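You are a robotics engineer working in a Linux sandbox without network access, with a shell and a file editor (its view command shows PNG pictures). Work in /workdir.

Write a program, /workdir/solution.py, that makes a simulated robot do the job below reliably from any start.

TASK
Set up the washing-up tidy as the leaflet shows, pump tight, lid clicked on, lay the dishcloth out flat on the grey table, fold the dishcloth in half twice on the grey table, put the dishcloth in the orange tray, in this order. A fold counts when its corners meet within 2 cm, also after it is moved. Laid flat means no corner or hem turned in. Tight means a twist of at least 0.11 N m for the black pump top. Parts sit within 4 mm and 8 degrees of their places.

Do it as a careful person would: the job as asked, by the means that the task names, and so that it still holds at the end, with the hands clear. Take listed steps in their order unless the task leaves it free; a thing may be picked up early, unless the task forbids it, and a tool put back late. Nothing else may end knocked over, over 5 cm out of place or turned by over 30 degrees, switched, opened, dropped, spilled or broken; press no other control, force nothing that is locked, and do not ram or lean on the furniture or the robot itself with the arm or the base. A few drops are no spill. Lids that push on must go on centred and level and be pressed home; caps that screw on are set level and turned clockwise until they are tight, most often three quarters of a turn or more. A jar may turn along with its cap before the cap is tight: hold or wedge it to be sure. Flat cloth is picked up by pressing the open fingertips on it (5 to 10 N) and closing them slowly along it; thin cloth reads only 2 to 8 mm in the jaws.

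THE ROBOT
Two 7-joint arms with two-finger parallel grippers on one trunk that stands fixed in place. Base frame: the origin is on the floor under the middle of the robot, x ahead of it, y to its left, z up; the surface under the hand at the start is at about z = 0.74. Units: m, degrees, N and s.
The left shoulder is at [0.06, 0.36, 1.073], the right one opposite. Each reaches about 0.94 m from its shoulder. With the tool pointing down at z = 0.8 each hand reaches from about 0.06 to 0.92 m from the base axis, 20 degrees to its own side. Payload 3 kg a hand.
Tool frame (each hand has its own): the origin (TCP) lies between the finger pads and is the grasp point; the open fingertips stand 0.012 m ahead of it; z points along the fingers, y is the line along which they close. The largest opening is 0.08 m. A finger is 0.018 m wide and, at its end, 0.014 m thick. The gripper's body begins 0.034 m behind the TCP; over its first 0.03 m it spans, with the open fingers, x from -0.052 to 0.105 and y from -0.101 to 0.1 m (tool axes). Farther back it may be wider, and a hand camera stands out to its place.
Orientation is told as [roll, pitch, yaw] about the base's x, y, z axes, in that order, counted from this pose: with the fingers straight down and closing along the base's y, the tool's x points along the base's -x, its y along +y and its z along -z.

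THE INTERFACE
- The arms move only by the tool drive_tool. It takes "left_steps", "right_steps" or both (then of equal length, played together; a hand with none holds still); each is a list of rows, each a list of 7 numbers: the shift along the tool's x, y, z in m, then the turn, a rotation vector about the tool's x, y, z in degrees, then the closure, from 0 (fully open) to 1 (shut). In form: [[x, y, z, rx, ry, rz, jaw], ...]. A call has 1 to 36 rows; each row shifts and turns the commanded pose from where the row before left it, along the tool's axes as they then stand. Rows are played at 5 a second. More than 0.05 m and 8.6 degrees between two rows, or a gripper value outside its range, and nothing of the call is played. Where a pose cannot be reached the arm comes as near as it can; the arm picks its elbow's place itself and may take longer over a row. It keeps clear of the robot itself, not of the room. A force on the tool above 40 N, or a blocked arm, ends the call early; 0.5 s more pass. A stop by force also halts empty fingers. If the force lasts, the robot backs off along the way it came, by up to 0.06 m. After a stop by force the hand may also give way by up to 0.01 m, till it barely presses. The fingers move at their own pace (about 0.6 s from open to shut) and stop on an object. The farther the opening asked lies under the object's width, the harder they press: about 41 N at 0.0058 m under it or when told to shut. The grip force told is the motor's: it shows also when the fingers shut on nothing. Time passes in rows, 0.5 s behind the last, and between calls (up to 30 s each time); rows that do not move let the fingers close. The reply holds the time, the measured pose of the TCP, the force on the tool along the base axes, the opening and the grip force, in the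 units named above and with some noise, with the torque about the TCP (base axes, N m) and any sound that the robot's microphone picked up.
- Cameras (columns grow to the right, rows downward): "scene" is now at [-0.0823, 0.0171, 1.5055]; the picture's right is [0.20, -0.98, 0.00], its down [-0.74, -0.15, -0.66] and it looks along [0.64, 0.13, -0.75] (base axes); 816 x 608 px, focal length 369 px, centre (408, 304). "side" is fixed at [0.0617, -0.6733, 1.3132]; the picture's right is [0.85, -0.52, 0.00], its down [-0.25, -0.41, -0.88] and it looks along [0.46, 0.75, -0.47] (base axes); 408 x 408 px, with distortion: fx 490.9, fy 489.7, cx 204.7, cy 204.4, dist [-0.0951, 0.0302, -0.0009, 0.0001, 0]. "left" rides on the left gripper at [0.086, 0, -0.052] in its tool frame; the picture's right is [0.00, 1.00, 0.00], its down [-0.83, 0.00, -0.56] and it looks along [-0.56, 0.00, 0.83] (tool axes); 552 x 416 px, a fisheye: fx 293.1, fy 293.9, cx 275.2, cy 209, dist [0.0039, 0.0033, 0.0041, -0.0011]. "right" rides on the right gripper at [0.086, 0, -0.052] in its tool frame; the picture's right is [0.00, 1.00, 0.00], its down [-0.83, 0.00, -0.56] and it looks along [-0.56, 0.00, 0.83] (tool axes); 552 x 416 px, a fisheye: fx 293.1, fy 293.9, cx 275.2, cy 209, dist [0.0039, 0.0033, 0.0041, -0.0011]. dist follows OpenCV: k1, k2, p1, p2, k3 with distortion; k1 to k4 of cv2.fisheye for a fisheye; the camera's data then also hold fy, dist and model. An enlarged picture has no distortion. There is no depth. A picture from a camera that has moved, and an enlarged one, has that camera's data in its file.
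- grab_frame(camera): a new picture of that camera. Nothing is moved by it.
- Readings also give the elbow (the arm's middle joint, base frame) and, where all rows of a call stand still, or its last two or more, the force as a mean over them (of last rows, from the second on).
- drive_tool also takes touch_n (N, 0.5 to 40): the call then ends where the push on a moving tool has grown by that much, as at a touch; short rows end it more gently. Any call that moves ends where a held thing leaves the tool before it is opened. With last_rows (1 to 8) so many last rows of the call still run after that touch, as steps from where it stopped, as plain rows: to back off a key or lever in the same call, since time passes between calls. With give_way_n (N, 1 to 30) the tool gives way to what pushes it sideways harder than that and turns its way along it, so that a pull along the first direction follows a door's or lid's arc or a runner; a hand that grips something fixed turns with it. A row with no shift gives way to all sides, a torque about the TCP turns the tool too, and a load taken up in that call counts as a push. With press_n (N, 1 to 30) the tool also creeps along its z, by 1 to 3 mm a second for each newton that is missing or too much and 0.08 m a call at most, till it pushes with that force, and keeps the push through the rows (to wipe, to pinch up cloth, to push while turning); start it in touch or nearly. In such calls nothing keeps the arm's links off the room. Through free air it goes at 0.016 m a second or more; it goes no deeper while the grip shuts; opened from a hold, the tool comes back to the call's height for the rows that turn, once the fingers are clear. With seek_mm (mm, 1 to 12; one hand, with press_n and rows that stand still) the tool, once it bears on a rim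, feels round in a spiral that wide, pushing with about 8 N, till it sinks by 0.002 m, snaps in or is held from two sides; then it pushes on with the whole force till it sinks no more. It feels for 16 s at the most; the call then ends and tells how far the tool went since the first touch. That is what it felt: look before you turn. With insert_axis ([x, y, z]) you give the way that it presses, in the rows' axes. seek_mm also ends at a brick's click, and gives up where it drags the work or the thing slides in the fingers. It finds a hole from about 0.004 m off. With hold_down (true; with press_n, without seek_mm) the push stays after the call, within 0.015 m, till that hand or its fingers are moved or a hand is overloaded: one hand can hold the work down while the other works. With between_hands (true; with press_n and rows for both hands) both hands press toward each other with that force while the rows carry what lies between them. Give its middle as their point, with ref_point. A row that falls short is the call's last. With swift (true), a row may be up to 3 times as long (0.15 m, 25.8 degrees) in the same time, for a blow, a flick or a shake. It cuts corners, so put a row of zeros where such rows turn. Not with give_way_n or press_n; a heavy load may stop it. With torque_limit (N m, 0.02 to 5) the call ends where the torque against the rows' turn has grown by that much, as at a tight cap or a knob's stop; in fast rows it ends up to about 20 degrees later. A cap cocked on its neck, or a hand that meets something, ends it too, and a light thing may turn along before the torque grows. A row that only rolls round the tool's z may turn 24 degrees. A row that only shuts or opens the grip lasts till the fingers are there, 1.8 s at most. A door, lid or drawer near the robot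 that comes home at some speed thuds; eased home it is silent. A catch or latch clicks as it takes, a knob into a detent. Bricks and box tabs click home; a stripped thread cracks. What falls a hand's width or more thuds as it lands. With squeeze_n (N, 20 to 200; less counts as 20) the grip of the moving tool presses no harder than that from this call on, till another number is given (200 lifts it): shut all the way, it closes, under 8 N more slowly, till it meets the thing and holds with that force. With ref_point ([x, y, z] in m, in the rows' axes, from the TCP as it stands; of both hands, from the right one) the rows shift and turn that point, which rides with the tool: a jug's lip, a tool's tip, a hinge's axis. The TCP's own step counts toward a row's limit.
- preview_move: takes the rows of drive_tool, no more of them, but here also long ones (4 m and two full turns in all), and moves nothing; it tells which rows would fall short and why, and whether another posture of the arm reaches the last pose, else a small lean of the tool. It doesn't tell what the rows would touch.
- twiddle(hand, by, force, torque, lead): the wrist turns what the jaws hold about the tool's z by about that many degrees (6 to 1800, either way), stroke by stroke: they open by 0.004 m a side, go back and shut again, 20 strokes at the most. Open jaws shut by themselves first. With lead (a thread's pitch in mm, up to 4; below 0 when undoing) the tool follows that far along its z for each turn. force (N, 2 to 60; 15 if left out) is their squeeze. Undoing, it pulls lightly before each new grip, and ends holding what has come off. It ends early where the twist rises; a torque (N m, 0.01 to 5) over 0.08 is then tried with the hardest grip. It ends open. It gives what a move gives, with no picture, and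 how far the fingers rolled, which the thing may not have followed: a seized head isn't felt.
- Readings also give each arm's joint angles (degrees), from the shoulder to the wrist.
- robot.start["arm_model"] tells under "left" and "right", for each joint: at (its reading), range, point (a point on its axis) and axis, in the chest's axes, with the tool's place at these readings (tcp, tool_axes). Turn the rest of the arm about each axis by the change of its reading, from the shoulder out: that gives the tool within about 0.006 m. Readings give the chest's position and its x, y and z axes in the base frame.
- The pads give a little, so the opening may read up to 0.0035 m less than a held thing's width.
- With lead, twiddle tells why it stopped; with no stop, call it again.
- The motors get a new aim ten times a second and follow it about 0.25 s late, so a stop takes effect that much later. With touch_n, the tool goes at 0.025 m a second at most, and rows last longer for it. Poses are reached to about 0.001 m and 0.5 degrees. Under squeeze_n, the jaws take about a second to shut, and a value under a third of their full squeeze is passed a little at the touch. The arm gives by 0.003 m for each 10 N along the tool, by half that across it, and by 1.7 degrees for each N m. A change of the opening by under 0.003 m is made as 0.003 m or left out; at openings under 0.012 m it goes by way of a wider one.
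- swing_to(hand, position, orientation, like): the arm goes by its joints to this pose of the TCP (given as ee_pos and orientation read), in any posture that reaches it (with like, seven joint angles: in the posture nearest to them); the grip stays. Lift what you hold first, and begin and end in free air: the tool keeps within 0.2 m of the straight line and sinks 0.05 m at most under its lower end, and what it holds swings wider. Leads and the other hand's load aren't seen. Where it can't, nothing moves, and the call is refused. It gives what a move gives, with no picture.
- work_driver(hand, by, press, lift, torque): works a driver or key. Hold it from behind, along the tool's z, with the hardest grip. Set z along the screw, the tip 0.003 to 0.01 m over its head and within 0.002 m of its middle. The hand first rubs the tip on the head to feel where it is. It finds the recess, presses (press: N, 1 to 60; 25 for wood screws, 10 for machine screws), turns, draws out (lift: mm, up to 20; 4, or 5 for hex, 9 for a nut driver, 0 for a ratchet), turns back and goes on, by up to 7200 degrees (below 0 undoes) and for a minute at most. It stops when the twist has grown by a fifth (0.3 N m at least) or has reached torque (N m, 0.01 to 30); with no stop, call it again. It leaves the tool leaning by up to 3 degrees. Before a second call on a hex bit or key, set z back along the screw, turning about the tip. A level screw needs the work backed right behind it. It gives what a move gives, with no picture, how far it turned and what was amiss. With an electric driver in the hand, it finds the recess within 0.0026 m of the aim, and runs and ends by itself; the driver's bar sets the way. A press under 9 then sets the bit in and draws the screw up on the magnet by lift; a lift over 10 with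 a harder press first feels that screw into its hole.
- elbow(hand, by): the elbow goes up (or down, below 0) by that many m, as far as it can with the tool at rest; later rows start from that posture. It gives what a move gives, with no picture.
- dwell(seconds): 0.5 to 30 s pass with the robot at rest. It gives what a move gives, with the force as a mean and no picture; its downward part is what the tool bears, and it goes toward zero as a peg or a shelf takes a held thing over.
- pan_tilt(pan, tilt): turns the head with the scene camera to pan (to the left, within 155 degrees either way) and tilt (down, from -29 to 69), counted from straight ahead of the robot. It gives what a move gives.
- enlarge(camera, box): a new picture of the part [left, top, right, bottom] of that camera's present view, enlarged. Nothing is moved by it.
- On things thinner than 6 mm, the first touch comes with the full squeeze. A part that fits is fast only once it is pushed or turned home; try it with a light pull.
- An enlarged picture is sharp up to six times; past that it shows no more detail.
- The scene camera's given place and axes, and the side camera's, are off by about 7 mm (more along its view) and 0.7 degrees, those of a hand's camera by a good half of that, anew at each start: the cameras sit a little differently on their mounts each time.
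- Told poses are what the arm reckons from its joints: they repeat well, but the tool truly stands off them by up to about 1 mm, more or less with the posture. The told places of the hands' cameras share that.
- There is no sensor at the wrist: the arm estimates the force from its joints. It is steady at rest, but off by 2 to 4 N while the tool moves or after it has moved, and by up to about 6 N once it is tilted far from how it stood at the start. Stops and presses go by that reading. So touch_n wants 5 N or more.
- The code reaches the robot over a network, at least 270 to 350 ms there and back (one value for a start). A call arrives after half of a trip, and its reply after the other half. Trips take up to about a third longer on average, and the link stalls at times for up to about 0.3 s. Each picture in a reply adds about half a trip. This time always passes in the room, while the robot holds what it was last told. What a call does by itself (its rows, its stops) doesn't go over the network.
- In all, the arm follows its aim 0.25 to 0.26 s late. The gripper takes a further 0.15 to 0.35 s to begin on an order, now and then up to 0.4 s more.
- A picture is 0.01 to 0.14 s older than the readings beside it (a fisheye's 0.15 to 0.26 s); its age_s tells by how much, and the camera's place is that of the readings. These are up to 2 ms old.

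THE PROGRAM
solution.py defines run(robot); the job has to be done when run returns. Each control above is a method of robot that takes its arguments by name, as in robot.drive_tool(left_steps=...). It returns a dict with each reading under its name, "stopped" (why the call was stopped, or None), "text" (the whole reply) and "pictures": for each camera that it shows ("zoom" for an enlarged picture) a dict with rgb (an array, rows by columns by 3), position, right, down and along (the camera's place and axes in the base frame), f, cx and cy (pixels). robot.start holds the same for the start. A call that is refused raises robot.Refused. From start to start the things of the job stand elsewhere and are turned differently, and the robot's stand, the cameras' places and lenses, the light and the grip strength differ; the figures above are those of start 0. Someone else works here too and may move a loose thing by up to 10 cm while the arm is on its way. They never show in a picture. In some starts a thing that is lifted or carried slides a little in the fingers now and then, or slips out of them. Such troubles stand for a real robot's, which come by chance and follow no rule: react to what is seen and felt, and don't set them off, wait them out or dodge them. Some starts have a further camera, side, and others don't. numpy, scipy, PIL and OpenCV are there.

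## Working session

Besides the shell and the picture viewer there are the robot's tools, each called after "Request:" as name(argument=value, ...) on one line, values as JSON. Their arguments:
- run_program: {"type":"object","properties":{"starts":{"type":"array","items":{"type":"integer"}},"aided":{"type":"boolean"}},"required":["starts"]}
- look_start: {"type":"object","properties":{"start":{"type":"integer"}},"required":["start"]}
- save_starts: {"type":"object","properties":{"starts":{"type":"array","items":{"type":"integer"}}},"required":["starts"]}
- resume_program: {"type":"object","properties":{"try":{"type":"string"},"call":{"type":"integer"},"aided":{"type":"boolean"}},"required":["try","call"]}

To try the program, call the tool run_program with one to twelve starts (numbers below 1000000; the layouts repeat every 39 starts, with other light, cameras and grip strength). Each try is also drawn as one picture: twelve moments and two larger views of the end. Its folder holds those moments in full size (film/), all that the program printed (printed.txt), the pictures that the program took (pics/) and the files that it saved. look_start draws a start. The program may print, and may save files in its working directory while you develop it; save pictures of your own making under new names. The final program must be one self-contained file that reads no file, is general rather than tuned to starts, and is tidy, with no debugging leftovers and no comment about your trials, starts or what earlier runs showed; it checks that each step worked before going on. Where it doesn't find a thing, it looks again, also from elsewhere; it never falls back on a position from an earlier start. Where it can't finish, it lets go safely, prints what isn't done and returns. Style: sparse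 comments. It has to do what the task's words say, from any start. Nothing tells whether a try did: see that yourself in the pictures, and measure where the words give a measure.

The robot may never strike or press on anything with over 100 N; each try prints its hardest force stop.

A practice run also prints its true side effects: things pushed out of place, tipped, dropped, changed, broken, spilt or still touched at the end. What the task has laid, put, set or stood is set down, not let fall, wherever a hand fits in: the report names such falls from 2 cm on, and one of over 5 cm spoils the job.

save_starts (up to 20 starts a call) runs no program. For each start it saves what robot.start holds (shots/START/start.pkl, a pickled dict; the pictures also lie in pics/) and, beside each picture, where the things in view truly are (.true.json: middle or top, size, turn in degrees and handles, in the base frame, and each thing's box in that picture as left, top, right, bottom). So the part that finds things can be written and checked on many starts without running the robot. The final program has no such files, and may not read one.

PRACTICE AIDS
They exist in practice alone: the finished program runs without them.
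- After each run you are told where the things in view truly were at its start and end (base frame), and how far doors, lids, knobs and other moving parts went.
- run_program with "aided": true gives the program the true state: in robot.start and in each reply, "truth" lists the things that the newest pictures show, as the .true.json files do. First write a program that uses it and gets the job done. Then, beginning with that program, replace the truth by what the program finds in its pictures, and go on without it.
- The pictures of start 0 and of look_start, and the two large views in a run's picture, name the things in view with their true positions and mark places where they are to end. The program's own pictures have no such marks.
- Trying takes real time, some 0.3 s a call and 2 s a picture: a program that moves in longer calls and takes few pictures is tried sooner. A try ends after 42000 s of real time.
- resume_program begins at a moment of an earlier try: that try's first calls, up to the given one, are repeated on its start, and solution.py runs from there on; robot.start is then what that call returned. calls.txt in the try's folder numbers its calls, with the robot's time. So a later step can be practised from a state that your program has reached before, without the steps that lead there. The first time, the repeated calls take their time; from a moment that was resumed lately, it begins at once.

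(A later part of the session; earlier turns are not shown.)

```bash
cd /workdir; cat src/g_laundry.py
```

```text
# ---------------------------------------------------------------- the dishcloth

# How to pinch a corner: how far inside it, at what angle to its bisector, and from what opening.
Nip = namedtuple('Nip', 'depth angle opening')
NIPS = [Nip(0.031, 90, 0.046), Nip(0.02, 0, 0.036), Nip(0.026, 90, 0.056)]
FLIPS = (-90, 90)
HEM_GRIP, CORNER_GRIP = 0.018, 0.026


def pressing(pos, closing, gap):
    return [Mark(pos + 0.034 * UP, closing, 0, gap, 0.025), Mark(pos + 0.0135 * UP, closing, 0, gap, 0.005)]


def pinching(pos, closing, gap):
    way = pressing(pos, closing, gap)
    return way + [way[1]._replace(gap=0.014, pace=0.0023), way[1]._replace(gap=0, pace=0.03), Mark(pos + 0.03 * UP, closing, 0, 0, 0.01)]


def dropping(pos, closing, side):
    low = at_height(pos, TABLE + 0.024)
    return [Mark(low, closing, 0, gap, 0.01) for gap in (0, 0.014, 0.046)] + [Mark(low + (0.02, 0.02 * side, 0.09), closing, 0, 0.046, 0.02)]


def scooping(tip, front, depth, tilt):
    """The lower finger goes under cloth that overhangs the table, turns it up and waits there for the other finger."""
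    sine, cosine, overhang = np.sin(np.radians(tilt)), np.cos(np.radians(tilt)), front - tip[0]
    outside, under, top = -overhang - 0.008, min(depth * sine + 0.002 - 0.87 * overhang, -0.003), depth + 0.004 - overhang
    sunk = min(0.027, 0.078 * sine - 0.014)
    fingertip = [(outside, 0.025, 0.078, 0.025), (outside, -sunk, 0.078, 0.012), (under, -sunk, 0.078, 0.012), (under, -0.01, 0.078, 0.005),
                 (0.6 * under + 0.4 * top, 0.002, 0.078, 0.005), (top, 0.014, 0.06, 0.005), (top, 0.014, 0.014, 0.005), (top, 0.014, 0, 0.03)]
    return [Mark(vec(front + x, tip[1], TABLE + z) + gap / 2 * vec(cosine, 0, sine) - 0.012 * vec(sine, 0, -cosine), 0, tilt, gap, pace)
            for x, z, gap, pace in fingertip]


def landing(goal, tilt, side):
    """Lays a scooped hem down on `goal` and sweeps the rear finger over it."""
    end = goal + (0.012 * np.sin(np.radians(tilt)) - 0.028, 0, 0.028)
    return [Mark(end, 0, -tilt, gap, 0.015) for gap in (0, 0.014, 0.022)] + [
        Mark(end + (0.04, 0, 0.004), 0, -0.8 * tilt, 0.022, 0.012), Mark(end + (0.04, 0.02 * side, 0.08), 0, -0.3 * tilt, 0.022, 0.02)]


def paging(tip, goal, tilt, end_tilt):
    """Carries a scooped hem over to the far one like a page."""
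    arc = [(0.14, 0.25, tilt), (0.325, 0.375, 0.6 * tilt), (0.5, 0.41, 0), (0.675, 0.36, -0.6 * end_tilt), (0.81, 0.24, -end_tilt)]
    return [Mark(tip + share * (goal - tip) + height * norm(goal - tip) * UP, 0, angle, 0, 0.02) for share, height, angle in arc]


def stowing(start, goal, turn, tilt, end_tilt):
    """Lifts the packet by its corner and trails it down so that this corner ends on `goal`."""
    lifted, over = start + (0.13, 0, 0.22), goal + 0.21 * heading(turn) + 0.25 * UP
    way = [Mark(start + (0.04, 0, 0.08), 0, tilt, 0, 0.025)] + [Mark(lifted + s * (over - lifted), s * turn, 15, 0, 0.025) for s in (0, 0.5, 1)]
    trail = [(0.2, 0.2, 0), (0.13, 0.14, 0), (0.07, 0.085, 0), (0.024, 0.04, 0), (0.024, 0.04, 0.014), (0.024, 0.042, 0.026),
             (-0.02, 0.055, 0.026), (-0.02, 0.12, 0.026)]
    return way + [Mark(goal + reach * heading(turn) + height * UP, turn, end_tilt, gap, 0.015) for reach, height, gap in trail]


class Laundry:
    """Lays the dishcloth flat, folds it and puts it in the tray, which is slid out of the way meanwhile."""

    def __init__(self, body, room, eyes):
        self.body, self.room, self.eyes, self.crew = body, room, eyes, Crew(body, room)
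        self.front, self.lane = room.front, np.clip(room.wall - 0.609, -0.025, 0.02)
        self.middle = vec(self.front + 0.2, self.lane, TABLE)
        self.centre = room.cloth[:, :3].mean(0)
        # A table close to the robot leaves less room for a tilted hand.
        self.tilt, self.overhang, self.behind = (35, 0.019, 0.05) if self.front > 0.27 else (20, 0.013, 0.035)
        self.home = None

    def put_away(self):
        self.home = self.eyes.find_tray()
        for attempt in range(4):
            try:
                self.make_room()
                quad = self.lay_flat()
                for step in (self.fold, self.fold, self.stow):
                    quad = np.roll(self.check_shape(self.insist(step, quad)), 1, 0)
                tray = self.room.things['tray']
                if (np.abs((quad - tray.pos) @ tray.axes) > np.array(BOXES['tray']) / 2).any():
                    raise Trouble('the dishcloth is not in the tray')
                return
            except Trouble as trouble:
                log('TROUBLE', trouble)  #DEV
                self.withdraw()
                if attempt == 3:
                    self.move_tray(self.home)
                    raise trouble

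    def insist(self, step, quad):
        """Repeats a step that fails, for as long as the cloth keeps its shape."""
        self.quad = quad
        for _ in range(3):
            try:
                return step(self.quad)
            except Trouble as trouble:
                log('TROUBLE', trouble)  #DEV
                self.withdraw()
                seen = self.look()
                if self.pull_in(seen):
                    seen = self.look()
                self.quad = matched(seen.quad(), self.quad)
                if np.abs(sides_of(self.quad) - sides_of(quad)).max() > 0.01:
                    raise trouble
        raise Trouble('the dishcloth cannot be gripped')

    def withdraw(self):
        for hand in self.crew.hands:
            if hand.pos[2] < TABLE + 0.06 or hand.jaw == 1:
                hand.set_gap(max(hand.gap, 0.03))
                hand.move(at_height(hand.pos, max(hand.pos[2], TABLE + 0.1)))

    def look(self):
        seen = self.eyes.find_cloth(at_height(self.centre, TABLE))
        self.centre = at_height(seen.centre, TABLE)
        return seen

    def make_room(self):
        """Gets the cloth off the tray and the tray to the back of the table."""
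        parked = upright((min(self.front + 0.55, 0.94), self.room.wall - 0.789, TABLE), 90)
        for _ in range(3):
            seen, tray = self.look(), self.room.things['tray']
            inside = solids_of('tray', tray)[0](seen.grid[seen.mask > 0] + 0.008 * UP) < -0.004
            if inside.mean() < 0.003:
                break
            if inside.mean() > 0.25:
                self.drag_out(self.centre + 0.004 * UP)
            else:
                self.slide(self.centre, self.centre + 0.08 * LEFT)
        self.move_tray(parked)

    def move_tray(self, goal):
        """Slides the tray by its near rim, sideways at the front of the table and lengthwise along the counter."""
        crew, hand = self.crew, self.body.right
        for _ in range(5):
            tray = self.eyes.find_tray()
            ahead = [max((sign * pose.axes[:, 1] for sign in (1, -1)), key=lambda a: a[0]) for pose in (tray, goal)]
            (start, end), yaws = (pose.pos - 0.1185 * a + 0.02 * UP for pose, a in zip((tray, goal), ahead)), bearing(np.array(ahead))
            if norm(tray.pos - goal.pos) < 0.012 and abs(yaws[1] - yaws[0]) < 6:
                return
            back = int(end[0] > start[0])
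            bend = vec(min(start[0], end[0]), (start, end)[back][1], end[2]), yaws[back]
            way = lambda pos, yaw: [
                Mark(start + 0.03 * UP, yaws[0], 0, 0.03, 0.025), Mark(start, yaws[0], 0, 0.03, 0.01), Mark(start, yaws[0], 0, 0, 0.03),
                Mark(*bend, 0, 0, 0.02), Mark(pos, yaw, 0, 0, 0.025), Mark(pos, yaw, 0, 0.03, 0.03), Mark(pos + 0.1 * UP, yaw, 0, 0.03, 0.03)]
            courses = [Course(cost + abs(lean) / 10, steps_of(hand, way(*stop), flip, lean), stop)
                       for cost, stop in ((0, (end, yaws[1])), (8, bend)) for flip in FLIPS for lean in (0, -8, 8, -16, 16)]
            plan = crew.alone(lambda _: courses, 'tray', hands=[hand])
            crew.arrive(plan)
            if crew.perform(plan, 1, 2, touch_n=8) or crew.perform(plan, 2, 3) or hand.gap < 0.001:
                crew.back_out(plan)
            else:
                crew.perform(plan, 3)
                pos, yaw = plan[hand].tag
                self.room.things['tray'] = upright(at_height(pos, TABLE) + 0.1185 * heading(yaw), yaw + 90)
        raise Trouble('the tray does not go where it should')

    def slide(self, start, end, turn=0.0, gap=0.07):
        """Drags the cloth under the fingertips."""
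        def courses(hand):
            way = lambda closing: pressing(start, closing, gap) + [
                Mark(start + share * (end - start) + height * UP, closing + share * turn, 0, gap, 0.012)
                for share, height in ((0.33, 0.0135), (0.67, 0.0135), (1, 0.0135), (1, 0.07))]
            return [Course(0, steps_of(hand, way(closing), 90), closing) for closing in range(-180, 180, 30)]

        log('SLIDE', start[:2].round(3), end[:2].round(3), round(turn)); mark(start, end)  #DEV
        plan = self.crew.alone(courses)
        self.crew.arrive(plan)
        self.crew.bear(plan, 4, None)
        self.centre = self.centre + (end - start) * (gap > 0)

    def pull_in(self, seen):
        """Slides the cloth onto the table if it hangs over the edge; gives whether it did."""
        overhangs = seen.edge[:, 0].min() < self.front + 0.003
        if overhangs:
            start = vec(max(self.centre[0], self.front + 0.04), self.centre[1:])
            self.slide(start, start + 0.05 * AHEAD)
        return overhangs

    def drag_out(self, pos):
        """Picks the cloth up with one hand and trails it over the free part of the table."""
        stops = [pos + 0.3 * UP, self.middle + (-0.1, 0, 0.33), self.middle + (0.13, 0, 0.04)]

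        def courses(hand):
            way = lambda closing: pinching(pos, closing, 0.056) + [Mark(p, closing, 0, 0, 0.03) for p in stops] + dropping(stops[-1], closing, 0)
            return [Course(0, steps_of(hand, way(closing), 90), closing) for closing in range(-180, 180, 30)]

        log('DRAG OUT'); mark(pos, text='drag out')  #DEV
        plan = self.crew.alone(courses, 'tray')
        self.crew.arrive(plan)
        self.crew.bear(plan, 8, 4)
        self.crew.check_grip(plan, 0.0012, 0.03)
        self.crew.perform(plan, 4)
        self.centre = self.middle

    def lay_flat(self):
        """Spreads the cloth by two corners till it is nearly flat, then turns it over by its near hem till it is quite flat."""
        tugs = turns = misses = 0
        for _ in range(30):
            seen = self.look()
            if turns and seen.share > 0.9 and seen.flaw() < 0.9 + 0.1 * turns:
                return seen.quad()
            try:
                if seen.share > 0.8 and turns < 4 and np.diff(seen.near_side()) > 0.19:
                    turns += 1
                    self.turn_over(seen)
                elif self.pull_in(seen):
                    continue
                elif seen.share < 0.6 and tugs < 2 and self.tug(seen):
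                    tugs += 1
                else:
                    tugs = turns = 0
                    self.spread(seen, misses)
            except Trouble as trouble:
                log('TROUBLE', trouble)  #DEV
                misses += 1
                self.withdraw()
        raise Trouble('the dishcloth does not lie flat')

    def tug(self, seen):
        """Draws out the less clear end of the likeliest hem; gives whether there was need."""
        for _, first, second in seen.hems()[:1]:
            tip, chord = max(first, second, key=lambda tip: tip.misfit), first.pos - second.pos
            start = at_height(tip.pos, TABLE) + 0.016 * heading(tip.inward)
            end = start + 0.06 * unit(unit(start - self.centre) + 0.5 * unit(np.cross(chord, UP)))
            if (tip.misfit > 0.2 or norm(chord) < 0.17) and min(start[0], end[0]) > self.front + 0.03:
                log('TUG %.2f %.2f' % (first.misfit, second.misfit)); mark(first.pos, second.pos, text='tug')  #DEV
                try:
                    self.slide(start, end, gap=0)
                except Trouble:
                    return False
                return True
        return False

    def laying(self, y, drop):
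        """Places for a held hem, from which what hangs below it is drawn over the table's edge onto its top."""
        back, end = self.front - self.behind, self.front + 0.016 + drop
        ramp = np.linspace((back, y, TABLE + drop - 0.045), (end - 0.04, y, TABLE + 0.051), 5)
        return [vec(back, y, TABLE + drop + 0.05), *ramp, vec(end, y, TABLE + 0.036)]

    def spread(self, seen, misses):
        hems = [hem for hem in seen.hems() if min(tip.pos[0] for tip in hem[1:]) > self.front + 0.008][:3]
        first = misses // len(NIPS) % max(len(hems), 1)
        for score, *tips in hems[first:] + hems[:first]:
            for away in (True, False):
                ends = tips if away else tips[::-1]
                if abs(wrap(90 - bearing(ends[0].pos - ends[1].pos))) < 115:
                    try:
                        plan, steps = self.plan_spread(dict(zip(self.crew.hands, ends)), NIPS[misses % len(NIPS)], away)
                    except Trouble:
                        continue
                    log('SPREAD score %.1f' % score, 'away' if away else 'toward', ['%.2f' % t.misfit for t in ends], 'nip', misses % 3); mark(*(t.pos for t in ends), text='spread %.1f' % score)  #DEV
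                    return self.hang_and_lay(plan, steps)
        if hems and norm(self.centre - self.middle) > 0.06:
            return self.slide(self.centre, self.middle)
        tip = min(seen.tips(), key=lambda tip: tip.misfit, default=None)
        self.drag_out(at_height(tip.pos, TABLE) + 0.03 * heading(tip.inward) if tip and misses % 2 == 0 else self.centre)

    def plan_spread(self, tips, nip, away):
        """Gives a plan, and a function for its steps once the span between the hands is known."""
        places = {hand: at_height(tip.pos, TABLE) + nip.depth * heading(tip.inward) for hand, tip in tips.items()}
        bar = places[self.body.left] - places[self.body.right]
        swing, low = wrap(90 - bearing(bar)), places[self.body.right] + bar / 2 + 0.07 * UP
        top = vec(np.clip(low[0] - 0.1 * away, max(self.front + 0.1, 0.42), 0.62), self.lane, TABLE + 0.37)

        def steps(hand, style, span=0.29, drop=0.305):
            (flip, skew, lean, end_lean), inward = style, tips[hand].inward
            start, arm = inward + nip.angle + skew, hand.side * unit(bar) * max(0.46 * norm(bar), 0.1)
            turn = swing + wrap((180 + 45 * hand.side if away else -45 * hand.side) - inward - swing) - skew
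            way = pinching(places[hand], start, nip.opening)
            way += [Mark(low + s * (top - low) + spin(s * swing * UP) @ arm, start + s * turn, 0, 0, 0.045 if s else 0.01) for s in np.linspace(0, 1, 7)]
            way += [Mark(top + hand.side * span / 2 * LEFT, start + turn, 0, 0, 0.0035)]
            way += [Mark(pos, start + turn, 0, 0, 0.03) for pos in self.laying(self.lane + hand.side * span / 2, drop)]
            way += dropping(way[-1].pos, start + turn, hand.side)
            return steps_of(hand, way, flip, np.interp(range(len(way)), [5, 11], [lean, end_lean]))

        leans = [(0, 0), (0, -15), (0, 15), (-15, 0), (15, 0), (-15, -15), (15, 15), (-25, -15), (25, 15)]
        styles = [(flip, skew, *lean) for flip in FLIPS for skew in (0, -20, 20) for lean in leans]
        courses = lambda hand: [Course(abs(s[1]) / 15 + abs(s[2]) / 15 + abs(s[3]) / 30, steps(hand, s), s) for s in styles]
        return self.crew.together(courses), steps

    def hang_and_lay(self, plan, steps):
        crew, (left, right) = self.crew, self.crew.hands
        crew.arrive(plan)
        crew.bear(plan, 8, 4)
        crew.check_grip(plan, 0.0012, 0.0065)
        crew.perform(plan, 4, 5)
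        if crew.perform(plan, 5, 6, **({'touch_n': 7} if norm(left.pos - right.pos) < 0.2 else {})):
            crew.back_out(plan)
            raise Trouble('the two grips are too close along the cloth')
        crew.perform(plan, 6, 12)
        if min(left.gap, right.gap) > 0.0008 and norm(left.pos - right.pos) < 0.32:
            crew.play({hand: steps(hand, course.tag, 0.33)[12:13] for hand, course in plan.items()}, touch_n=5)
        span = norm(left.pos - right.pos) - 0.004
        log('   SPAN %.3f' % span, left.gap, right.gap)  #DEV
        crew.play({hand: steps(hand, course.tag, span, CLOTH[int(span < 0.26)] - 0.025)[13:] for hand, course in plan.items()})
        self.centre = self.middle

    def offer(self, quad, count, y, overhang):
        """Slides the cloth till its first one or two corners hang over the table's edge; gives its corners."""
        opposite = [2] if count == 1 else [3, 2]
        lengths, goal = norm(quad[opposite] - quad[:count]), vec(self.front - overhang, y, TABLE)
        for _ in range(6):
            turn = -bearing(quad[2] - quad[0] if count == 1 else np.cross(quad[0] - quad[1], UP))
            centre, point = quad.mean(0), quad[:count].mean(0)
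            told_offer(quad, count, goal)  #DEV
            if np.abs(quad[:count, 0] - goal[0]).max() < 0.004 and abs(point[1] - y) < 0.015 and abs(turn) < 8:
                return quad
            end = goal + spin(turn * UP) @ (centre - point)
            self.slide(centre, end + 0.003 * unit(end - centre), turn)
            self.quad = quad = matched(self.look().quad(), quad @ spin(turn * UP).T)
            # What droops looks shorter than it is.
            seen = quad[:count] - quad[opposite]
            quad[:count] += np.clip(lengths - norm(seen), 0, np.maximum(self.front - quad[:count, 0], 0) / 2)[:, None] * unit(seen)
        raise Trouble('the dishcloth does not slide to the edge of the table')

    def scoop_and_go(self, plan, least):
        crew = self.crew
        crew.arrive(plan)
        if crew.perform(plan, 1, 3, touch_n=10):
            crew.back_out(plan)
            raise Trouble('a finger has met something at the edge of the table')
        crew.perform(plan, 3, 8)
        crew.check_grip(plan, least, 0.012)
        crew.perform(plan, 8)

    def hem_courses(self, hand, tip, goal, arc):
        """Courses that scoop the hem at `tip`, follow arc(end tilt) and land it on `goal`."""
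        ways = {tilt: scooping(tip, self.front, HEM_GRIP, self.tilt) + arc(tilt) + landing(goal, tilt, hand.side) for tilt in (25, 12, 0)}
        return [Course(abs(lean) / 15 + (25 - tilt) / 10, steps_of(hand, way, flip, lean), (flip, lean, tilt))
                for tilt, way in ways.items() for flip in FLIPS for lean in (0, -9, 9, -17, 17, -25, 25)]

    def turn_over(self, seen):
        """Hangs the cloth from its near hem and lays it down again."""
        quad = seen.quad()
        reach, length = seen.near_side() + (0.025, -0.025), CLOTH[int(sides_of(quad)[0] < 0.295)]
        log('TURN OVER', reach.round(3), length); mark(text='turn over')  #DEV
        quad = self.offer(quad, 2, self.lane, self.overhang)
        tips = dict(zip(self.crew.hands, quad[0] + reach[:, None] * unit(quad[1] - quad[0])))

        def courses(hand):
            stops = self.laying(tips[hand][1], length - 0.023)[:-1]
            arc = lambda tilt: [Mark(tips[hand] + (0.035, 0, 0.14), 0, self.tilt / 2, 0, 0.025)] + [
                Mark(pos, 0, -share * tilt, 0, 0.03) for pos, share in zip(stops, (0, 0, 0.2, 0.5, 0.8, 1))]
            return self.hem_courses(hand, tips[hand], vec(self.front + 0.016 + length, tips[hand][1], TABLE), arc)

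        self.scoop_and_go(self.crew.together(courses), 0.0012)
        self.centre = self.middle

    def fold(self, quad):
        """Folds the side from the first to the second corner onto the one opposite; gives where the corners should then be."""
        log('FOLD'); mark(text='fold')  #DEV
        quad = self.offer(quad, 2, self.lane, self.overhang)
        near, far = quad[:2], quad[:1:-1]

        def courses(hand, inset):
            tip, goal = (side.mean(0) + hand.side * inset * unit(side[0] - side[1]) for side in (near, far))
            return self.hem_courses(hand, tip, goal, lambda tilt: paging(tip, goal, self.tilt, tilt))

        half = sides_of(quad)[0] / 2
        plan = self.crew.together(lambda hand: courses(hand, half - 0.025)) if half > 0.1 else self.crew.alone(lambda hand: courses(hand, 0))
        self.scoop_and_go(plan, 0.0012)
        return np.vstack([(near + far) / 2, quad[2:]])

    def check_shape(self, model):
        """The cloth's corners, if it has the model's shape."""
        self.centre = model.mean(0)
        seen = self.look()
        quad = matched(seen.quad(), model)
        errors = sides_of(quad) - sides_of(model)
        log('   SHAPE sides', np.round(sides_of(quad) * 1000), 'errors', np.round(errors * 1000), 'moved', np.round((quad - model)[:, :2] * 1000).tolist(), 'fill %.2f' % (seen.share * CLOTH.prod() / np.prod(sides_of(quad)) ** 0.5))  #DEV
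        if np.abs(errors).max() > 0.012:
            raise Trouble('the corners of the dishcloth do not meet')
        return quad

    def stow(self, quad):
        """Takes the packet by its first corner, where all four of the cloth's lie, and lays it in the tray."""
        log('STOW'); mark(text='stow')  #DEV
        shape = (quad - quad[0]) @ spin(-bearing(quad[2] - quad[0]) * UP).T
        others = solids_of('tray', self.home) + self.room.solids('cloth', 'tray')[1:]
        ys = self.lane + np.arange(-0.04, 0.2, 0.01)
        rooms = np.array([clearance(others, balls(np.linspace(shape, np.roll(shape, 1, 0), 8).reshape(-1, 3) + (self.front - 0.027, y, TABLE + 0.01))) for y in ys])
        quad = self.offer(quad, 1, ys[np.minimum(rooms, 0.04).argmax()], 0.008 + self.overhang)
        self.move_tray(self.home)
        tray, sides = self.room.things['tray'], quad[[1, 3]] - quad[0]
        turns = [wrap(bearing(sign * tray.axes[:, 1]) - bearing(max(sides, key=norm))) for sign in (1, -1)]
        models = {turn: tray.pos + (quad - quad.mean(0)) @ spin(turn * UP).T for turn in turns}
        start = scooping(quad[0], self.front, CORNER_GRIP, self.tilt)
        ways = {(turn, tilt): start + stowing(start[-1].pos, model[0], turn, self.tilt, tilt) for turn, model in models.items() for tilt in (35, 20, 5)}
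        plan = self.crew.alone(lambda hand: [
            Course(abs(turn) / 90 + (35 - tilt) / 10 + abs(lean) / 15, steps_of(hand, way, flip, np.interp(range(len(way)), [8, 11], [0, lean])), (turn, tilt, lean))
            for (turn, tilt), way in ways.items() for flip in FLIPS for lean in (0, -12, 12, -24, 24)], 'tray')
        self.scoop_and_go(plan, 0.0035)
        return models[next(iter(plan.values())).tag[0]]
```

```bash
cd /workdir; cat src/b_room.py src/c_view.py dev/told.py; cat dev/g.sh dev/h.sh dev/build.py
```

```text
# ---------------------------------------------------------------- the things

# Round parts as stacked cylinders (radius, from, to) on their own z axis; the pump's spout lies along its x.
ROUND = {
    'bottle': [(0.025, 0, 0.076), (0.02, 0.076, 0.082), (0.013, 0.082, 0.0993)],
    'dish': [(0.028, 0, 0.028)],
    'brush': [(0.0235, 0, 0.03), (0.016, 0.03, 0.064)],
    'tin': [(0.022, 0, 0.075)],
    'lid': [(0.0225, 0, 0.017)],
    'pump': [(0.003, 0, 0.05), (0.017, 0.05, 0.066), (0.01, 0.066, 0.09)]}
BOXES = {'base': (0.216, 0.08, 0.022), 'block': (0.048, 0.048, 0.056), 'tray': (0.19, 0.24, 0.022)}
WELLS = {'bottle': (-0.07, 0.026), 'dish': (0.0, 0.029), 'tin': (0.07, 0.023)}
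STACKED = {'pump': ('bottle', 0.04), 'brush': ('dish', 0.004), 'lid': ('tin', 0.069)}
# In the leaflet's order: the heights to grip each part at, its width there, and how much higher it stands on the rim of its seat.
Part = namedtuple('Part', 'grips width rim')
PARTS = {'bottle': Part((0.069, 0.074), 0.05, 0.016), 'pump': Part((0.062,), 0.034, 0.0095), 'dish': Part((0.029,), 0.056, 0.016),
         'brush': Part((0.052,), 0.032, 0.024), 'tin': Part((0.052, 0.062), 0.044, 0.016), 'lid': Part((0.0185,), 0.045, 0.006)}
WELL_FLOOR = 0.006
COLLAR = 0.058


def upright(pos, yaw=0.0):
    return Pose(np.array(pos, float), spin(yaw * UP))


def on(pose, local):
    return pose.pos + np.asarray(local, float) @ pose.axes.T


def solids_of(name, pose):
    if name in BOXES:
        return [box(on(pose, UP * BOXES[name][2] / 2), BOXES[name], pose.axes)]
    solids = [cylinder(pose.pos, pose.axes[:, 2], *part) for part in ROUND[name]]
    if name == 'pump':
        solids.append(box(on(pose, (0.02, 0, 0.086)), (0.028, 0.008, 0.008), pose.axes))
    return solids


def spheres_of(name, pose):
    rims = [(r * np.cos(a), r * np.sin(a), z) for r, *ends in ROUND[name] for z in ends for a in np.arange(8) * np.pi / 4]
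    return balls(on(pose, rims), 0.002)


class Room:
    """What is known of where things are. The table stands square to the robot, between a wall on the left and a counter."""

    def __init__(self):
        self.things, self.fitted, self.offered = {}, [], None
        self.front, self.wall = 0.24, 0.53
        self.cloth = np.zeros((0, 4))

    def solids(self, *without):
        solids = [half_space(TABLE * UP, UP), half_space(vec(0, self.wall, 0), vec(0, -1, 0)),
                  half_space(vec(self.front + 0.71, 0, 0), vec(-1, 0, 0)),
                  box(vec(self.front + 0.4, self.wall - 1.4, 0.5), (0.9, 1.0, 0.86)),
                  box(vec(-0.03, 0, TABLE / 2), (0.36, 1.1, TABLE)), cylinder(vec(-0.15, 0, 0), UP, 0.1, 0, 1.7)]
        if 'base' not in self.things:
            return solids + [box(vec(0.7, 0.1, TABLE), (0.9, 1.2, 0.25)), box(vec(0.9, 0.3, TABLE), (0.4, 0.8, 0.56))]
        # The leaflet leans back from a line behind the base.
        foot = max(self.front + 0.45, on(self.things['base'], lattice([-0.108, 0.108], [-0.04, 0.04], [0]))[:, 0].max())
        solids.append(box(vec(foot + 0.096, self.wall - 0.29, TABLE + 0.1325), (0.012, 0.58, 0.335), spin([0, 36, 0])))
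        if len(self.cloth) and 'cloth' not in without:
            solids.append(cluster(self.cloth))
        return solids + [s for name, pose in self.things.items() if name not in without for s in solids_of(name, pose)]

    def seat(self, name):
        if name in WELLS:
            return on(self.things['base'], (WELLS[name][0], 0, WELL_FLOOR))
        holder, height = STACKED[name]
        return self.things[holder].pos + height * UP

    def move_base(self, pose):
        self.things['base'] = pose
        for name in self.fitted:
            self.things[name] = Pose(self.seat(name), self.things[name].axes)
# ---------------------------------------------------------------- pictures

LENS_AT = vec(0.086, 0, -0.052)
CLEAR_SIGHT = unit(vec(-0.375, 0, 0.927))  # middle of what a hand camera sees past the fingers


class View:
    """A picture and its camera; `mount` corrects the camera's place and turn in the frame `holder`."""

    def __init__(self, picture, holder=np.eye(3), mount=np.zeros(6)):
        self.rgb = np.asarray(picture['rgb'], np.float32)
        self.told = Pose(vec(picture['position']), Rotation.from_matrix(np.c_[picture['right'], picture['down'], picture['along']]).as_matrix())
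        self.focal = vec(picture['f'], picture.get('fy', picture['f']))
        self.centre = vec(picture['cx'], picture['cy'])
        self.fisheye = np.r_[1, picture['dist']][::-1] if picture.get('model') == 'fisheye' else None
        self.holder = holder
        self.correct(mount)

    def correct(self, mount):
        self.pos = self.told.pos + self.holder @ mount[:3]
        self.axes = spin(self.holder @ mount[3:]) @ self.told.axes

    def project(self, points):
        d = (points - self.pos) @ self.axes
        if self.fisheye is None:
            return self.centre + self.focal * d[..., :2] / np.maximum(d[..., 2:], 1e-6)
        off = np.maximum(norm(d[..., :2]), 1e-9)
        angle = np.arctan2(off, d[..., 2])
        return self.centre + self.focal * d[..., :2] * (angle * np.polyval(self.fisheye, angle ** 2) / off)[..., None]

    def rays(self, pixels):
        flat = (pixels - self.centre) / self.focal
        depth = np.ones(flat.shape[:-1])
        if self.fisheye is not None:
            angle = off = np.maximum(norm(flat), 1e-9)
            for _ in range(4):
                angle = off / np.polyval(self.fisheye, angle ** 2)
            depth = off / np.tan(angle)
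        return unit(np.concatenate([flat, depth[..., None]], -1)) @ self.axes.T

    def on_plane(self, pixels, z):
        rays = self.rays(pixels)
        return self.pos + rays * ((z - self.pos[2]) / rays[..., 2])[..., None]

    def shows(self, points):
        pixels = self.project(points)
        return pixels.min() > 8 and (self.rgb.shape[1::-1] - pixels).min() > 8

    def sample(self, points, image=None):
        pixels = self.project(points).astype(np.float32)
        return cv2.remap(self.rgb if image is None else image, pixels[..., 0], pixels[..., 1], cv2.INTER_LINEAR)


def disc(radius):
    return cv2.getStructuringElement(cv2.MORPH_ELLIPSE, (2 * radius + 1,) * 2)


def ground_grid(centre, half, step, yaw=0.0):
    """Points of a level square, rows running against its x and columns against its y."""
    line = -np.arange(-half, half + step / 2, step)
    return centre + line[:, None, None] * heading(yaw) + line[None, :, None] * heading(yaw + 90)


def viewpoints(target, distance, leans=(0, 10, 20), yaws=np.arange(-180, 180, 15.0)):
    options = []
    for lean in leans:
        for yaw in yaws:
            axes = tool_axes(yaw, 22 - lean)
            options.append((target - axes @ (distance * CLEAR_SIGHT + LENS_AT), axes, abs(lean - leans[0]) / 10, None))
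    return options
NAMES = {'tidy base': 'base', 'brown soap bottle': 'bottle', 'black pump top': 'pump', 'pump block': 'block', 'brush dish': 'dish',
         'round pot brush': 'brush', 'steel tin': 'tin', 'wooden tin lid': 'lid', 'orange tray': 'tray', 'tidy leaflet': 'leaflet'}


def told(name, pose, fit, guess=None):
    t = {NAMES.get(k): v for k, v in _LOG['truth'].items()}.get('base' if 'well' in name else name)
    s = '   SEEN %s fit %.2f at %s yaw %.0f' % (name, fit, pose.pos.round(4), bearing(pose.axes[:, 0 if pose.axes[2, 2] > 0.7 else 2]))
    if guess is not None: s += ' moved %s' % ((pose.pos - guess.pos)[:2] * 1000).round(1)
    if t:
        c = np.array(t['centre'])
        if 'well' in name: c = c + WELLS[name.split()[0]][0] * heading(t['yaw'])
        p = on(pose, (0.0085, 0, 0.045)) if name == 'pump' else pose.pos
        s += ' err %s true yaw %.0f tilt %.0f foot %.3f' % (((p - c)[:2] * 1000).round(1), t['yaw'], t['tilt'], t['foot_top_z'][0])
    log(s)


def true_cloth():
    c = _LOG['truth'].get('dishcloth')
    return (np.array(c['own_corners']), c['lies_open'], c['top_z']) if c else (np.zeros((4, 3)), 0, 0)


def told_cloth(outline):
    C, op, top = true_cloth()
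    _LOG['pic'] = _LOG.get('pic', 0) + 1
    D = norm(C[:, None] - C) * 1000
    log('CLOTH %d share %.2f open %.2f top %.0f' % (_LOG['pic'], outline.share, op, 1000 * (top - TABLE)), ' '.join('(%3.0f %4.0f %2.0f)' % tuple(q) for q in 1000 * (C - TABLE * UP)),
        '| %.0f %.0f %.0f %.0f max %.0f' % (D[0, 1], D[1, 2], D[2, 3], D[3, 0], D.max()), '' if outline.whole else 'CUT')
    if 'runs' not in os.getcwd(): return
    im = np.clip(outline.image[..., ::-1] * 1.3, 0, 255).astype(np.uint8).copy()
    px = lambda p: (int((outline.grid[0, 0, 1] - p[1]) * 1000), int((outline.grid[0, 0, 0] - p[0]) * 1000))
    if op:
        for i, c in enumerate(C): cv2.circle(im, px(c), 2, (0, 0, 255), -1); cv2.putText(im, str(i), px(c), 0, 0.6, (0, 255, 255))
    _LOG['im'], _LOG['px'] = im, px
    mark()


def mark(*points, text=''):
    if 'im' not in _LOG: return
    for p in points: cv2.circle(_LOG['im'], _LOG['px'](p), 9, (255, 0, 255), 2)
    if text: _LOG['line'] = (_LOG['pic'], _LOG['line'][1] + 1 if _LOG.get('line', (0,))[0] == _LOG['pic'] else 0); cv2.putText(_LOG['im'], text, (80, 520 - 26 * _LOG['line'][1]), 0, 0.8, (0, 255, 255), 2)
    cv2.imwrite('top%02d.jpg' % _LOG['pic'], _LOG['im'][70:530, 70:530])


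def told_offer(quad, count, goal):
    C = true_cloth()[0]
    near = [C[norm((C - q)[:, :2]).argmin()] for q in quad[:count]]
    log('   offer off', np.round((quad[:count, 0] - goal[0]) * 1000, 1), 'y %.0f' % (1000 * (quad[:count, 1].mean() - goal[1])), 'true - seen', [np.round((c - q) * 1000).tolist() for c, q in zip(near, quad)])
grep -E 'CLOTH|TROUBLE|FAILED|TUG|SPREAD|SPAN|HELD|TURN OVER|FOLD|STOW|SHAPE|flaws|SLIP|DRAG|STOP:.*(block|limit|leant)'${2:+"|$2"} /workdir/runs/$1/log.txt | sed -E 's/^CLOTH ([0-9]+) share ([0-9.]+) open [0-9.]+ top ([0-9]+)/@C\1 \2 h\3/; s/ max [0-9]+//; s/ +/ /g; s/\( /(/g; s/SPREAD score/SPR/; s/\x27//g; s/moved.*//; s/ sides//; s/\. / /g; s/ o\[.*STOP/ STOP/; s/TROUBLE/!!/' | cut -c1-110 | tr '\n' ' ' | tr '@' '\n'
sh /workdir/dev/g.sh $1 | sed -E 's/\([-0-9 ]+\) \([-0-9 ]+\) \([-0-9 ]+\) \([-0-9 ]+\) \| //; s/the dishcloth does not slide to the edge of the table/NOSLIDE/; s/TURN OVER \[[^]]*\]/TURN/; s/0\.00([0-9])/\1/g; s/(flaws \[[^]]*\]) \[[^]]*\]/\1/; s/ +/ /g' | awk '{ if (NF<=7) {skip++; last=$0} else { if (skip>1) printf("(+%d) ",skip); else if (skip==1) printf("(+1) "); skip=0; print } }' | cut -c1-190
"""build.py [final] parts...: concatenates src parts into solution.py (or dev/mod.py with 'mod')."""
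import sys,re
args=sys.argv[1:]
final='final' in args; mod='mod' in args
parts=[a for a in args if a not in('final','mod')]
out=[]
for i,p in enumerate(parts):
    s=open('/workdir/'+p).read().strip('\n')
    if final:
        s=re.sub(r'(?ms)^ *#DEV\{.*?#DEV\}\n?','',s)
        s='\n'.join(l for l in s.split('\n') if '#DEV' not in l).replace(' as e:',':')
    out.append(s)
    if i==0 and not final: out.append(open('/workdir/dev/devhead.py').read())
open('/workdir/dev/mod.py' if mod else '/workdir/solution.py','w').write('\n\n\n'.join(out)+'\n')
```

```bash
cd /workdir; cat src/f_tidy.py
```

```text
# ---------------------------------------------------------------- setting up the tidy

YAWS = np.arange(-180, 180, 10.0)
RISE = 0.12
PROBES = np.array(sorted((0.0013 * (i * heading(0) + j * heading(60)) for i, j in lattice(range(-4, 5), range(-4, 5))), key=lambda p: norm(p * (1, 1.3, 0))))[1:31]


def holder_of(name):
    return STACKED[name][0] if name in STACKED else 'base'


def tool_on(pose, grip):
    return Pose(on(pose, grip.pos), pose.axes @ grip.axes)


def collar_yaws(pump):
    level = bearing(np.cross(UP, pump.axes[:, 2]) @ pump.axes) + 90
    return (level, level + 180) if lies(pump) else YAWS[np.abs(wrap(YAWS, 180)) <= 40]


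class Tidy:
    """The left hand sets up the tidy. A grip is the tool's pose in the frame of the part."""

    def __init__(self, body, room, eyes):
        self.body, self.room, self.eyes, self.hand = body, room, eyes, body.left
        self.origin, self.failures = None, 0

    def set_up(self):
        for name in PARTS:
            self.insist(self.fit, name)
            if name == 'pump':
                self.insist(self.screw_down)
        self.insist(self.click_lid)

    def insist(self, step, *arguments):
        for self.failures in range(6):
            try:
                return step(*arguments)
            except Trouble as trouble:
                log('TROUBLE', trouble)  #DEV
                self.withdraw()
                if self.failures == 5:
                    raise trouble
                self.eyes.survey()

    def withdraw(self):
        """Sets down what is held where it came from, lets go and lifts the hand."""
        hand = self.hand
        if self.origin:
            hand.set_gap(0)
        if self.origin and hand.gap > 0.003:
            hand.move(at_height(hand.pos, max(hand.pos[2], TABLE + 0.17)))
            hand.swing([self.origin], self.room.solids())
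            self.lower(self.origin.pos, 0.01)
        self.let_go()
        hand.move(at_height(hand.pos, max(hand.pos[2], TABLE + 0.2)), step=0.02)

    def reach(self, pos, axes=None):
        if self.hand.move(pos, axes, touch_n=8)['stopped']:
            raise Trouble('something is in the way')

    def lower(self, pos, slowly):
        """Goes down till the held part bears; gives how far above `pos` that is."""
        if not self.hand.move(pos + slowly * UP, touch_n=8)['stopped']:
            self.hand.move(pos - 0.006 * UP, touch_n=6, step=0.005)
        log('   short by %.4f' % (self.hand.pos[2] - pos[2]))  #DEV
        return self.hand.pos[2] - pos[2]

    def feel_in(self, pos, rim):
        """Tries places round `pos`, lifting in between so as to drag nothing, till the part goes into its seat."""
        hand = self.hand
        level = hand.pos[2]
        for offset in PROBES @ spin(bearing(hand.axes[:, 1]) * UP - 90 * UP).T:
            stops = [at_height(hand.aim.pos, level + 0.0025)] + [at_height(pos + offset, level + z) for z in (0.0025, 0.0025, 0, -0.0025, -0.005, -0.007)]
            self.body.play({hand: [(stop, hand.aim.axes, hand.jaw) for stop in stops]}, touch_n=6)
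            if hand.pos[2] < level - min(0.4 * rim, 0.004):
                return self.lower(pos + offset, min(hand.pos[2] - pos[2], 0.004))
        return level - pos[2]

    def let_go(self):
        """Opens a little; at the height of the pump, wide enough to clear its spout."""
        hand = self.hand
        hand.move(hand.pos + 0.0005 * UP)
        hand.set_gap(OPEN if hand.pos[2] > TABLE + 0.1 else min(hand.gap + 0.011, OPEN))
        self.origin, hand.load = None, np.zeros((0, 4))

    def picks(self, name, grips, width):
        pose = self.room.things[name]
        options = [(*tool_on(pose, grip), 0, grip) for grip in grips]
        return self.hand.stations(options, self.room.solids(name), width + 0.02, RISE, 0.0015, near=solids_of(name, pose))

    def puts(self, name, grip):
        room, holder, seat = self.room, holder_of(name), self.room.seat(name)
        options = [(*tool_on(upright(seat, yaw), grip), 0, grip) for yaw in YAWS]
        gap, rise = (OPEN, 0.09) if name == 'pump' else (PARTS[name].width + 0.008, TABLE + 0.12 - seat[2])
        return self.hand.stations(options, room.solids(name, holder), gap, rise, 0.0015, near=solids_of(holder, room.things[holder]))

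    def plan(self, name):
        """Stations at the part with a grip that also serves at its seat, and how awkward the best is."""
        pose, part, best = self.room.things[name], PARTS[name], (99, None)
        for rank, lean in enumerate((45, 55, 35, 65) if lies(pose) else (0, 10, 20, 30, 40, 50, 60)):
            for pitch, height in lattice(list({lean, -lean}), part.grips):
                extra = rank + 30 * (height - part.grips[0])
                if extra + 0.5 > best[0]:
                    continue
                if name in ('dish', 'lid', 'pump') and not lies(pose):
                    height += 0.009 * np.sin(np.radians(lean)) + 0.004 * (name == 'pump')
                picks = self.picks(name, [Pose(height * UP, tool_axes(yaw, pitch)) for yaw in (collar_yaws(pose) if name == 'pump' else YAWS)], part.width)
                puts = picks and self.puts(name, picks[0].tag)
                if puts and extra + picks[0].cost + puts[0].cost < best[0]:
                    best = extra + picks[0].cost + puts[0].cost, picks
                    log('PLAN', name, round(best[0], 1), pitch, round(height, 4), 'room %.4f %.4f' % (picks[0].room, puts[0].room))  #DEV
        return best

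    def pick(self, name, stations, width):
        hand, room = self.hand, self.room
        if not stations:
            raise Trouble(f'the {name} cannot be reached')
        hand.set_gap(width + 0.02)
        station = hand.swing(stations, room.solids())
        self.reach(station.pos + 0.07 * UP)
        grip = station.tag
        pos, axes = tool_on(self.eyes.confirm(name, room.things[name], turn=10 * (name == 'pump')), grip)
        hand.move(pos + 0.06 * UP, axes)
        self.reach(pos)
        hand.set_gap(0)
        log('   gap', hand.gap)  #DEV
        if abs(hand.gap + 0.0013 - width) > 0.0035:
            raise Trouble(f'the grip on the {name} has missed')
        self.origin = station._replace(pos=pos, axes=axes, above=pos + RISE * UP)
        hand.load = spheres_of(name, Pose(-grip.pos @ grip.axes, grip.axes.T))
        del room.things[name]
        if hand.move(pos + RISE * UP, step=0.02)['stopped'] or hand.gap < width - 0.008:
            raise Trouble(f'the {name} has slipped')
        return grip

    def fit(self, name):
        hand, room, part = self.hand, self.room, PARTS[name]
        if norm(room.things[name].pos - room.seat(name)) < 0.004:
            return room.fitted.append(name)
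        cost, stations = self.plan(name)
        if lies(room.things[name]) and cost > 8 + 3 * self.failures:
            self.lay_pump_free()
            cost, stations = self.plan(name)
        grip = self.pick(name, stations, part.width)
        station = hand.swing(self.puts(name, grip), room.solids(), level=None if name == 'pump' else 12)
        if hand.gap < part.width - 0.008:
            raise Trouble(f'the {name} has slipped')
        seat = self.find_seat(name)
        pos, room.offered, self.body.heard = seat + grip.pos, name, ''
        hand.move(at_height(pos, hand.aim.pos[2]))
        short = self.lower(pos, part.rim + 0.006)
        if 0.55 * part.rim < short < part.rim + 0.008:
            short = self.feel_in(pos, part.rim)
        if short > 0.55 * part.rim:
            raise Trouble(f'the {name} does not go into its place')
        if name in ('pump', 'lid'):
            hand.press(*((8, 5) if name == 'pump' else (21, 10)))
        self.let_go()
        room.things[name] = upright(at_height(hand.pos, seat[2]), bearing((hand.axes @ grip.axes.T)[:, 0]))
        hand.move(at_height(hand.pos, station.above[2]))
        self.eyes.confirm(name, room.things[name], 0.004, 15 * (name == 'pump'), 0.6)
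        room.fitted.append(name)

    def find_seat(self, name):
        room, holder, sights = self.room, holder_of(name), [self.eyes.look(wide=True)]
        if holder != 'base':
            seen = self.eyes.confirm(holder, room.things[holder], share=0.7, sights=sights)
            if name != 'pump' or norm(seen.pos - room.things[holder].pos) > 0.005:
                room.things[holder] = seen
            return room.seat(name)
        room.move_base(self.eyes.confirm('base', room.things['base'], turn=5, share=0.7, sights=sights))
        well, fit = settle(name + ' well', sights, upright(at_height(room.seat(name), TABLE)), 0.002)
        told(name + ' well', well, fit, upright(at_height(room.seat(name), TABLE)))  #DEV
        return well.pos + WELL_FLOOR * UP if fit > 0.35 else room.seat(name)

    def lay_pump_free(self):
        """A pump that cannot be taken as needed is taken in any other way and laid down in the open."""
        hand, room = self.hand, self.room
        pump = room.things['pump']
        top = bearing(UP @ pump.axes)
        holds = {0.034: [Pose(COLLAR * UP + 0.004 * heading(top), tool_axes(yaw, pitch)) for yaw in collar_yaws(pump) for pitch in range(-120, 121, 15)],
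                 0.04: [Pose(0.07 * UP + 0.0165 * side + shift * np.cross(side, UP), np.c_[np.cross(side, axis), axis, -side])
                        for side in heading(top + np.arange(-30, 31, 15)) for axis in (UP, -UP) for shift in (0, 0.005, -0.005)],
                 0.006: [Pose(z * UP + 0.003 * side, spin(pitch * np.cross(side, UP)) @ np.c_[axis, np.cross(axis, side), -side])
                         for side in heading(top + np.arange(-30, 31, 15)) for axis in (UP, -UP) for z in (0.03, 0.015) for pitch in (0, 17, -17, 35)]}
        choices = [(self.picks('pump', [g for g in grips if (pump.axes @ g.axes)[2, 2] < -0.75], width), width) for width, grips in holds.items()]
        stations, width = min(choices, key=lambda c: c[0][0].cost + 2 * (c[1] < 0.01) if c[0] else 99)
        grip = self.pick('pump', stations, width)
        solids = room.solids()[1:]
        spots = lattice(room.front + np.arange(0.09, 0.33, 0.035), room.wall - np.arange(0.13, 0.5, 0.04), np.arange(0, 360, 30))
        poses = [lying(spot, spot[2], np.sign(pump.axes[2, 1]), False) for spot in spots]
        again = [(*tool_on(pose, Pose(0.062 * UP, tool_axes(yaw, pitch))), 0, pose) for pose in poses
                 if clearance(solids, spheres_of('pump', pose)) > 0.015 for yaw in collar_yaws(pose) for pitch in (45, -45)]
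        again = hand.stations(again, room.solids(), 0.054, RISE, 0.0015, keep=150) if again else []
        options = [(*tool_on(s.tag, grip), s.cost + crowding(clearance(solids, spheres_of('pump', s.tag)) / 4), grip) for s in again]
        station = hand.swing(hand.stations(options, solids, width + 0.015, RISE) if options else [], room.solids())
        log('PLAN relay', width, station.pos, round(station.cost, 1))  #DEV
        self.lower(station.pos, 0.008)
        self.let_go()
        hand.move(station.above)
        self.eyes.survey()

    def plan_strokes(self):
        """Stations at the pump from which the hand can turn it clockwise by a quarter turn."""
        hand, room = self.hand, self.room
        pos = room.things['pump'].pos + 0.065 * UP
        solids, best = room.solids('pump', 'bottle'), (99, None)
        turns = spin(np.r_[0:-91:-10][:, None] * UP)[:, None]
        for rank, pitch in enumerate((0, 15, -15, 30, -30)):
            stations = best[0] > rank + 1 and hand.stations([(pos, tool_axes(yaw, pitch), 0, None) for yaw in YAWS], solids, OPEN, 0.07)
            if not stations:
                continue
            axes = turns @ np.array([s.axes for s in stations])
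            q, fine = hand.chain.follow(np.array([s.q for s in stations]), np.broadcast_to(pos, axes.shape[:-1]), axes)
            space = np.minimum(clearance(solids, carried(np.vstack([PALM, finger_spheres(OPEN)]), pos, axes)), clearance(solids, hand.chain.spheres(q)) / 2).min(0)
            cost = (np.array([s.cost for s in stations]) + rank + crowding(space) + 99 * ((space < 0.002) | ~fine.all(0))
                    + np.maximum(15 - hand.chain.leeway(q).min(0), 0) / 5 + np.maximum(45 - q[..., 3].min(0), 0) / 10)
            if cost.min() < best[0]:
                best = cost.min(), [stations[i] for i in np.argsort(cost) if cost[i] < 99]
                log('PLAN strokes', round(best[0], 1), pitch, round(bearing(-best[1][0].axes[:, 0])))  #DEV
        if not best[1]:
            raise Trouble('there is no room to turn the pump')
        return best[1]

    def stroke(self, station, most, force=0, parts=1):
        """Grips the collar clear of the spout and turns it clockwise by up to `most`; gives the angle and the mean twist."""
        hand, pump = self.hand, self.room.things['pump']
        grip, notch = at_height(pump.pos, station.pos[2]), 2.5
        knuckles = balls(lattice([-0.009, 0, 0.009], [-0.029, 0.029], [-0.012, -0.018, -0.024]), 0.004)
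        fingers = np.vstack([finger_spheres(gap) for gap in (0.034, 0.046, 0.058)] + [knuckles, PALM])
        free = clearance(solids_of('pump', pump)[-1:], carried(fingers, grip, spin(np.arange(0, 360, notch)[:, None] * UP) @ station.axes)) > 0.001
        late = lambda turned: next((n for n in range(36) if free[turned - n]), 99)
        most = max(round(most / notch), 1)
        if late(0) > 36:
            raise Trouble('the spout is in the way')
        turn = notch * max(range(1, min(36 - late(0), most) + 1), key=lambda n: 1.01 * n - late(n) * (n < most))
        way = hand.path(grip + 0.012 * UP, spin(-notch * late(0) * UP) @ station.axes, turn=8.4)
        self.body.play({hand: way + hand.path(grip, start=way[-1])})
        hand.set_gap(0)
        if not 0.03 < hand.gap < 0.0345:
            raise Trouble('the grip on the pump has missed')
        rest, twists = hand.force[2], []
        for _ in range(3 if force > 15 else force > 0):
            if hand.force[2] - rest < force - 2:
                hand.move(hand.aim.pos - GIVE * (force - hand.force[2] + rest) * UP, count=2)
        for _ in range(parts):
            if hand.move(axes=spin(-turn / parts * UP) @ hand.aim.axes, turn=8.4)['stopped']:
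                raise Trouble('the pump jams')
            twists.append(hand.torque[2])
        log('   stroke late %.0f turn %.0f force %.0f twist %.2f z %.4f' % (notch * late(0), turn, hand.force[2], np.mean(twists), hand.pos[2]))  #DEV
        self.room.things['pump'] = Pose(pump.pos, spin(-turn * UP) @ pump.axes)
        self.body.play({hand: [(grip, hand.aim.axes, 1), (grip, hand.aim.axes, 0)]})
        return turn, np.mean(twists)

    def find_pump(self, station):
        """Looks at the pump on the bottle; gives how far its spout is anticlockwise of where the leaflet shows it."""
        room, sights = self.room, []
        self.hand.move(station.above)
        for turn in (-80, 0):
            self.hand.move(station.above, spin(turn * UP) @ station.axes, turn=8.4)
            sights.append(self.eyes.look(wide=True))
        pump = self.eyes.confirm('pump', room.things['pump'], 0.005, 60, sights=sights)
        if norm(pump.pos - room.things['pump'].pos) < 0.004:
            pump = Pose(room.things['pump'].pos, pump.axes)
        room.things['base'] = self.eyes.confirm('base', room.things['base'], turn=8, share=0.5, sights=sights)
        room.things.update(pump=pump, bottle=upright(at_height(pump.pos, TABLE + WELL_FLOOR)))
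        return wrap(bearing(pump.axes[:, 0]) - bearing(room.things['base'].axes[:, 0]) + 90)

    def screw_down(self):
        """Pressed into its well, the bottle holds against the twist; unpressed, it turns along till the spout points right."""
        self.hand.set_gap(OPEN)
        station = self.hand.swing(self.plan_strokes(), self.room.solids())
        self.find_pump(station)
        turned = 0
        while turned < 600:
            turned += self.stroke(station, 90, 10 if turned < 400 else 22)[0]
        for force in (30, 31, 32):
            twist = self.stroke(station, 45, force, 6)[1] - self.stroke(station, 45, 0, 6)[1]
            log('   twist %.2f' % twist)  #DEV
            if twist > 0.12:
                break
        for _ in range(4):
            rest = self.find_pump(station)
            log('   spout off %.0f' % rest)  #DEV
            if abs(rest) < 6:
                break
            rest = rest % 360 - 14 * (rest % 360 > 40)
            while rest > 1.5:
                rest -= self.stroke(station, rest)[0]

    def click_lid(self):
        hand, room = self.hand, self.room
        for force in (30, 35):
            if 'snap' in self.body.heard:
                return
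            hand.set_gap(0.012)
            options = [(room.things['lid'].pos + 0.029 * UP, tool_axes(yaw, pitch), abs(pitch) / 10, None) for yaw in YAWS for pitch in (0, 15, -15, 30, -30)]
            station = hand.swing(hand.stations(options, room.solids('lid', 'tin'), 0.012, 0.07), room.solids())
            lid = self.eyes.confirm('lid', room.things['lid'], share=0.6)
            self.lower(lid.pos + 0.029 * UP, 0.01)
            hand.press(force, 12)
            hand.move(station.above)
```

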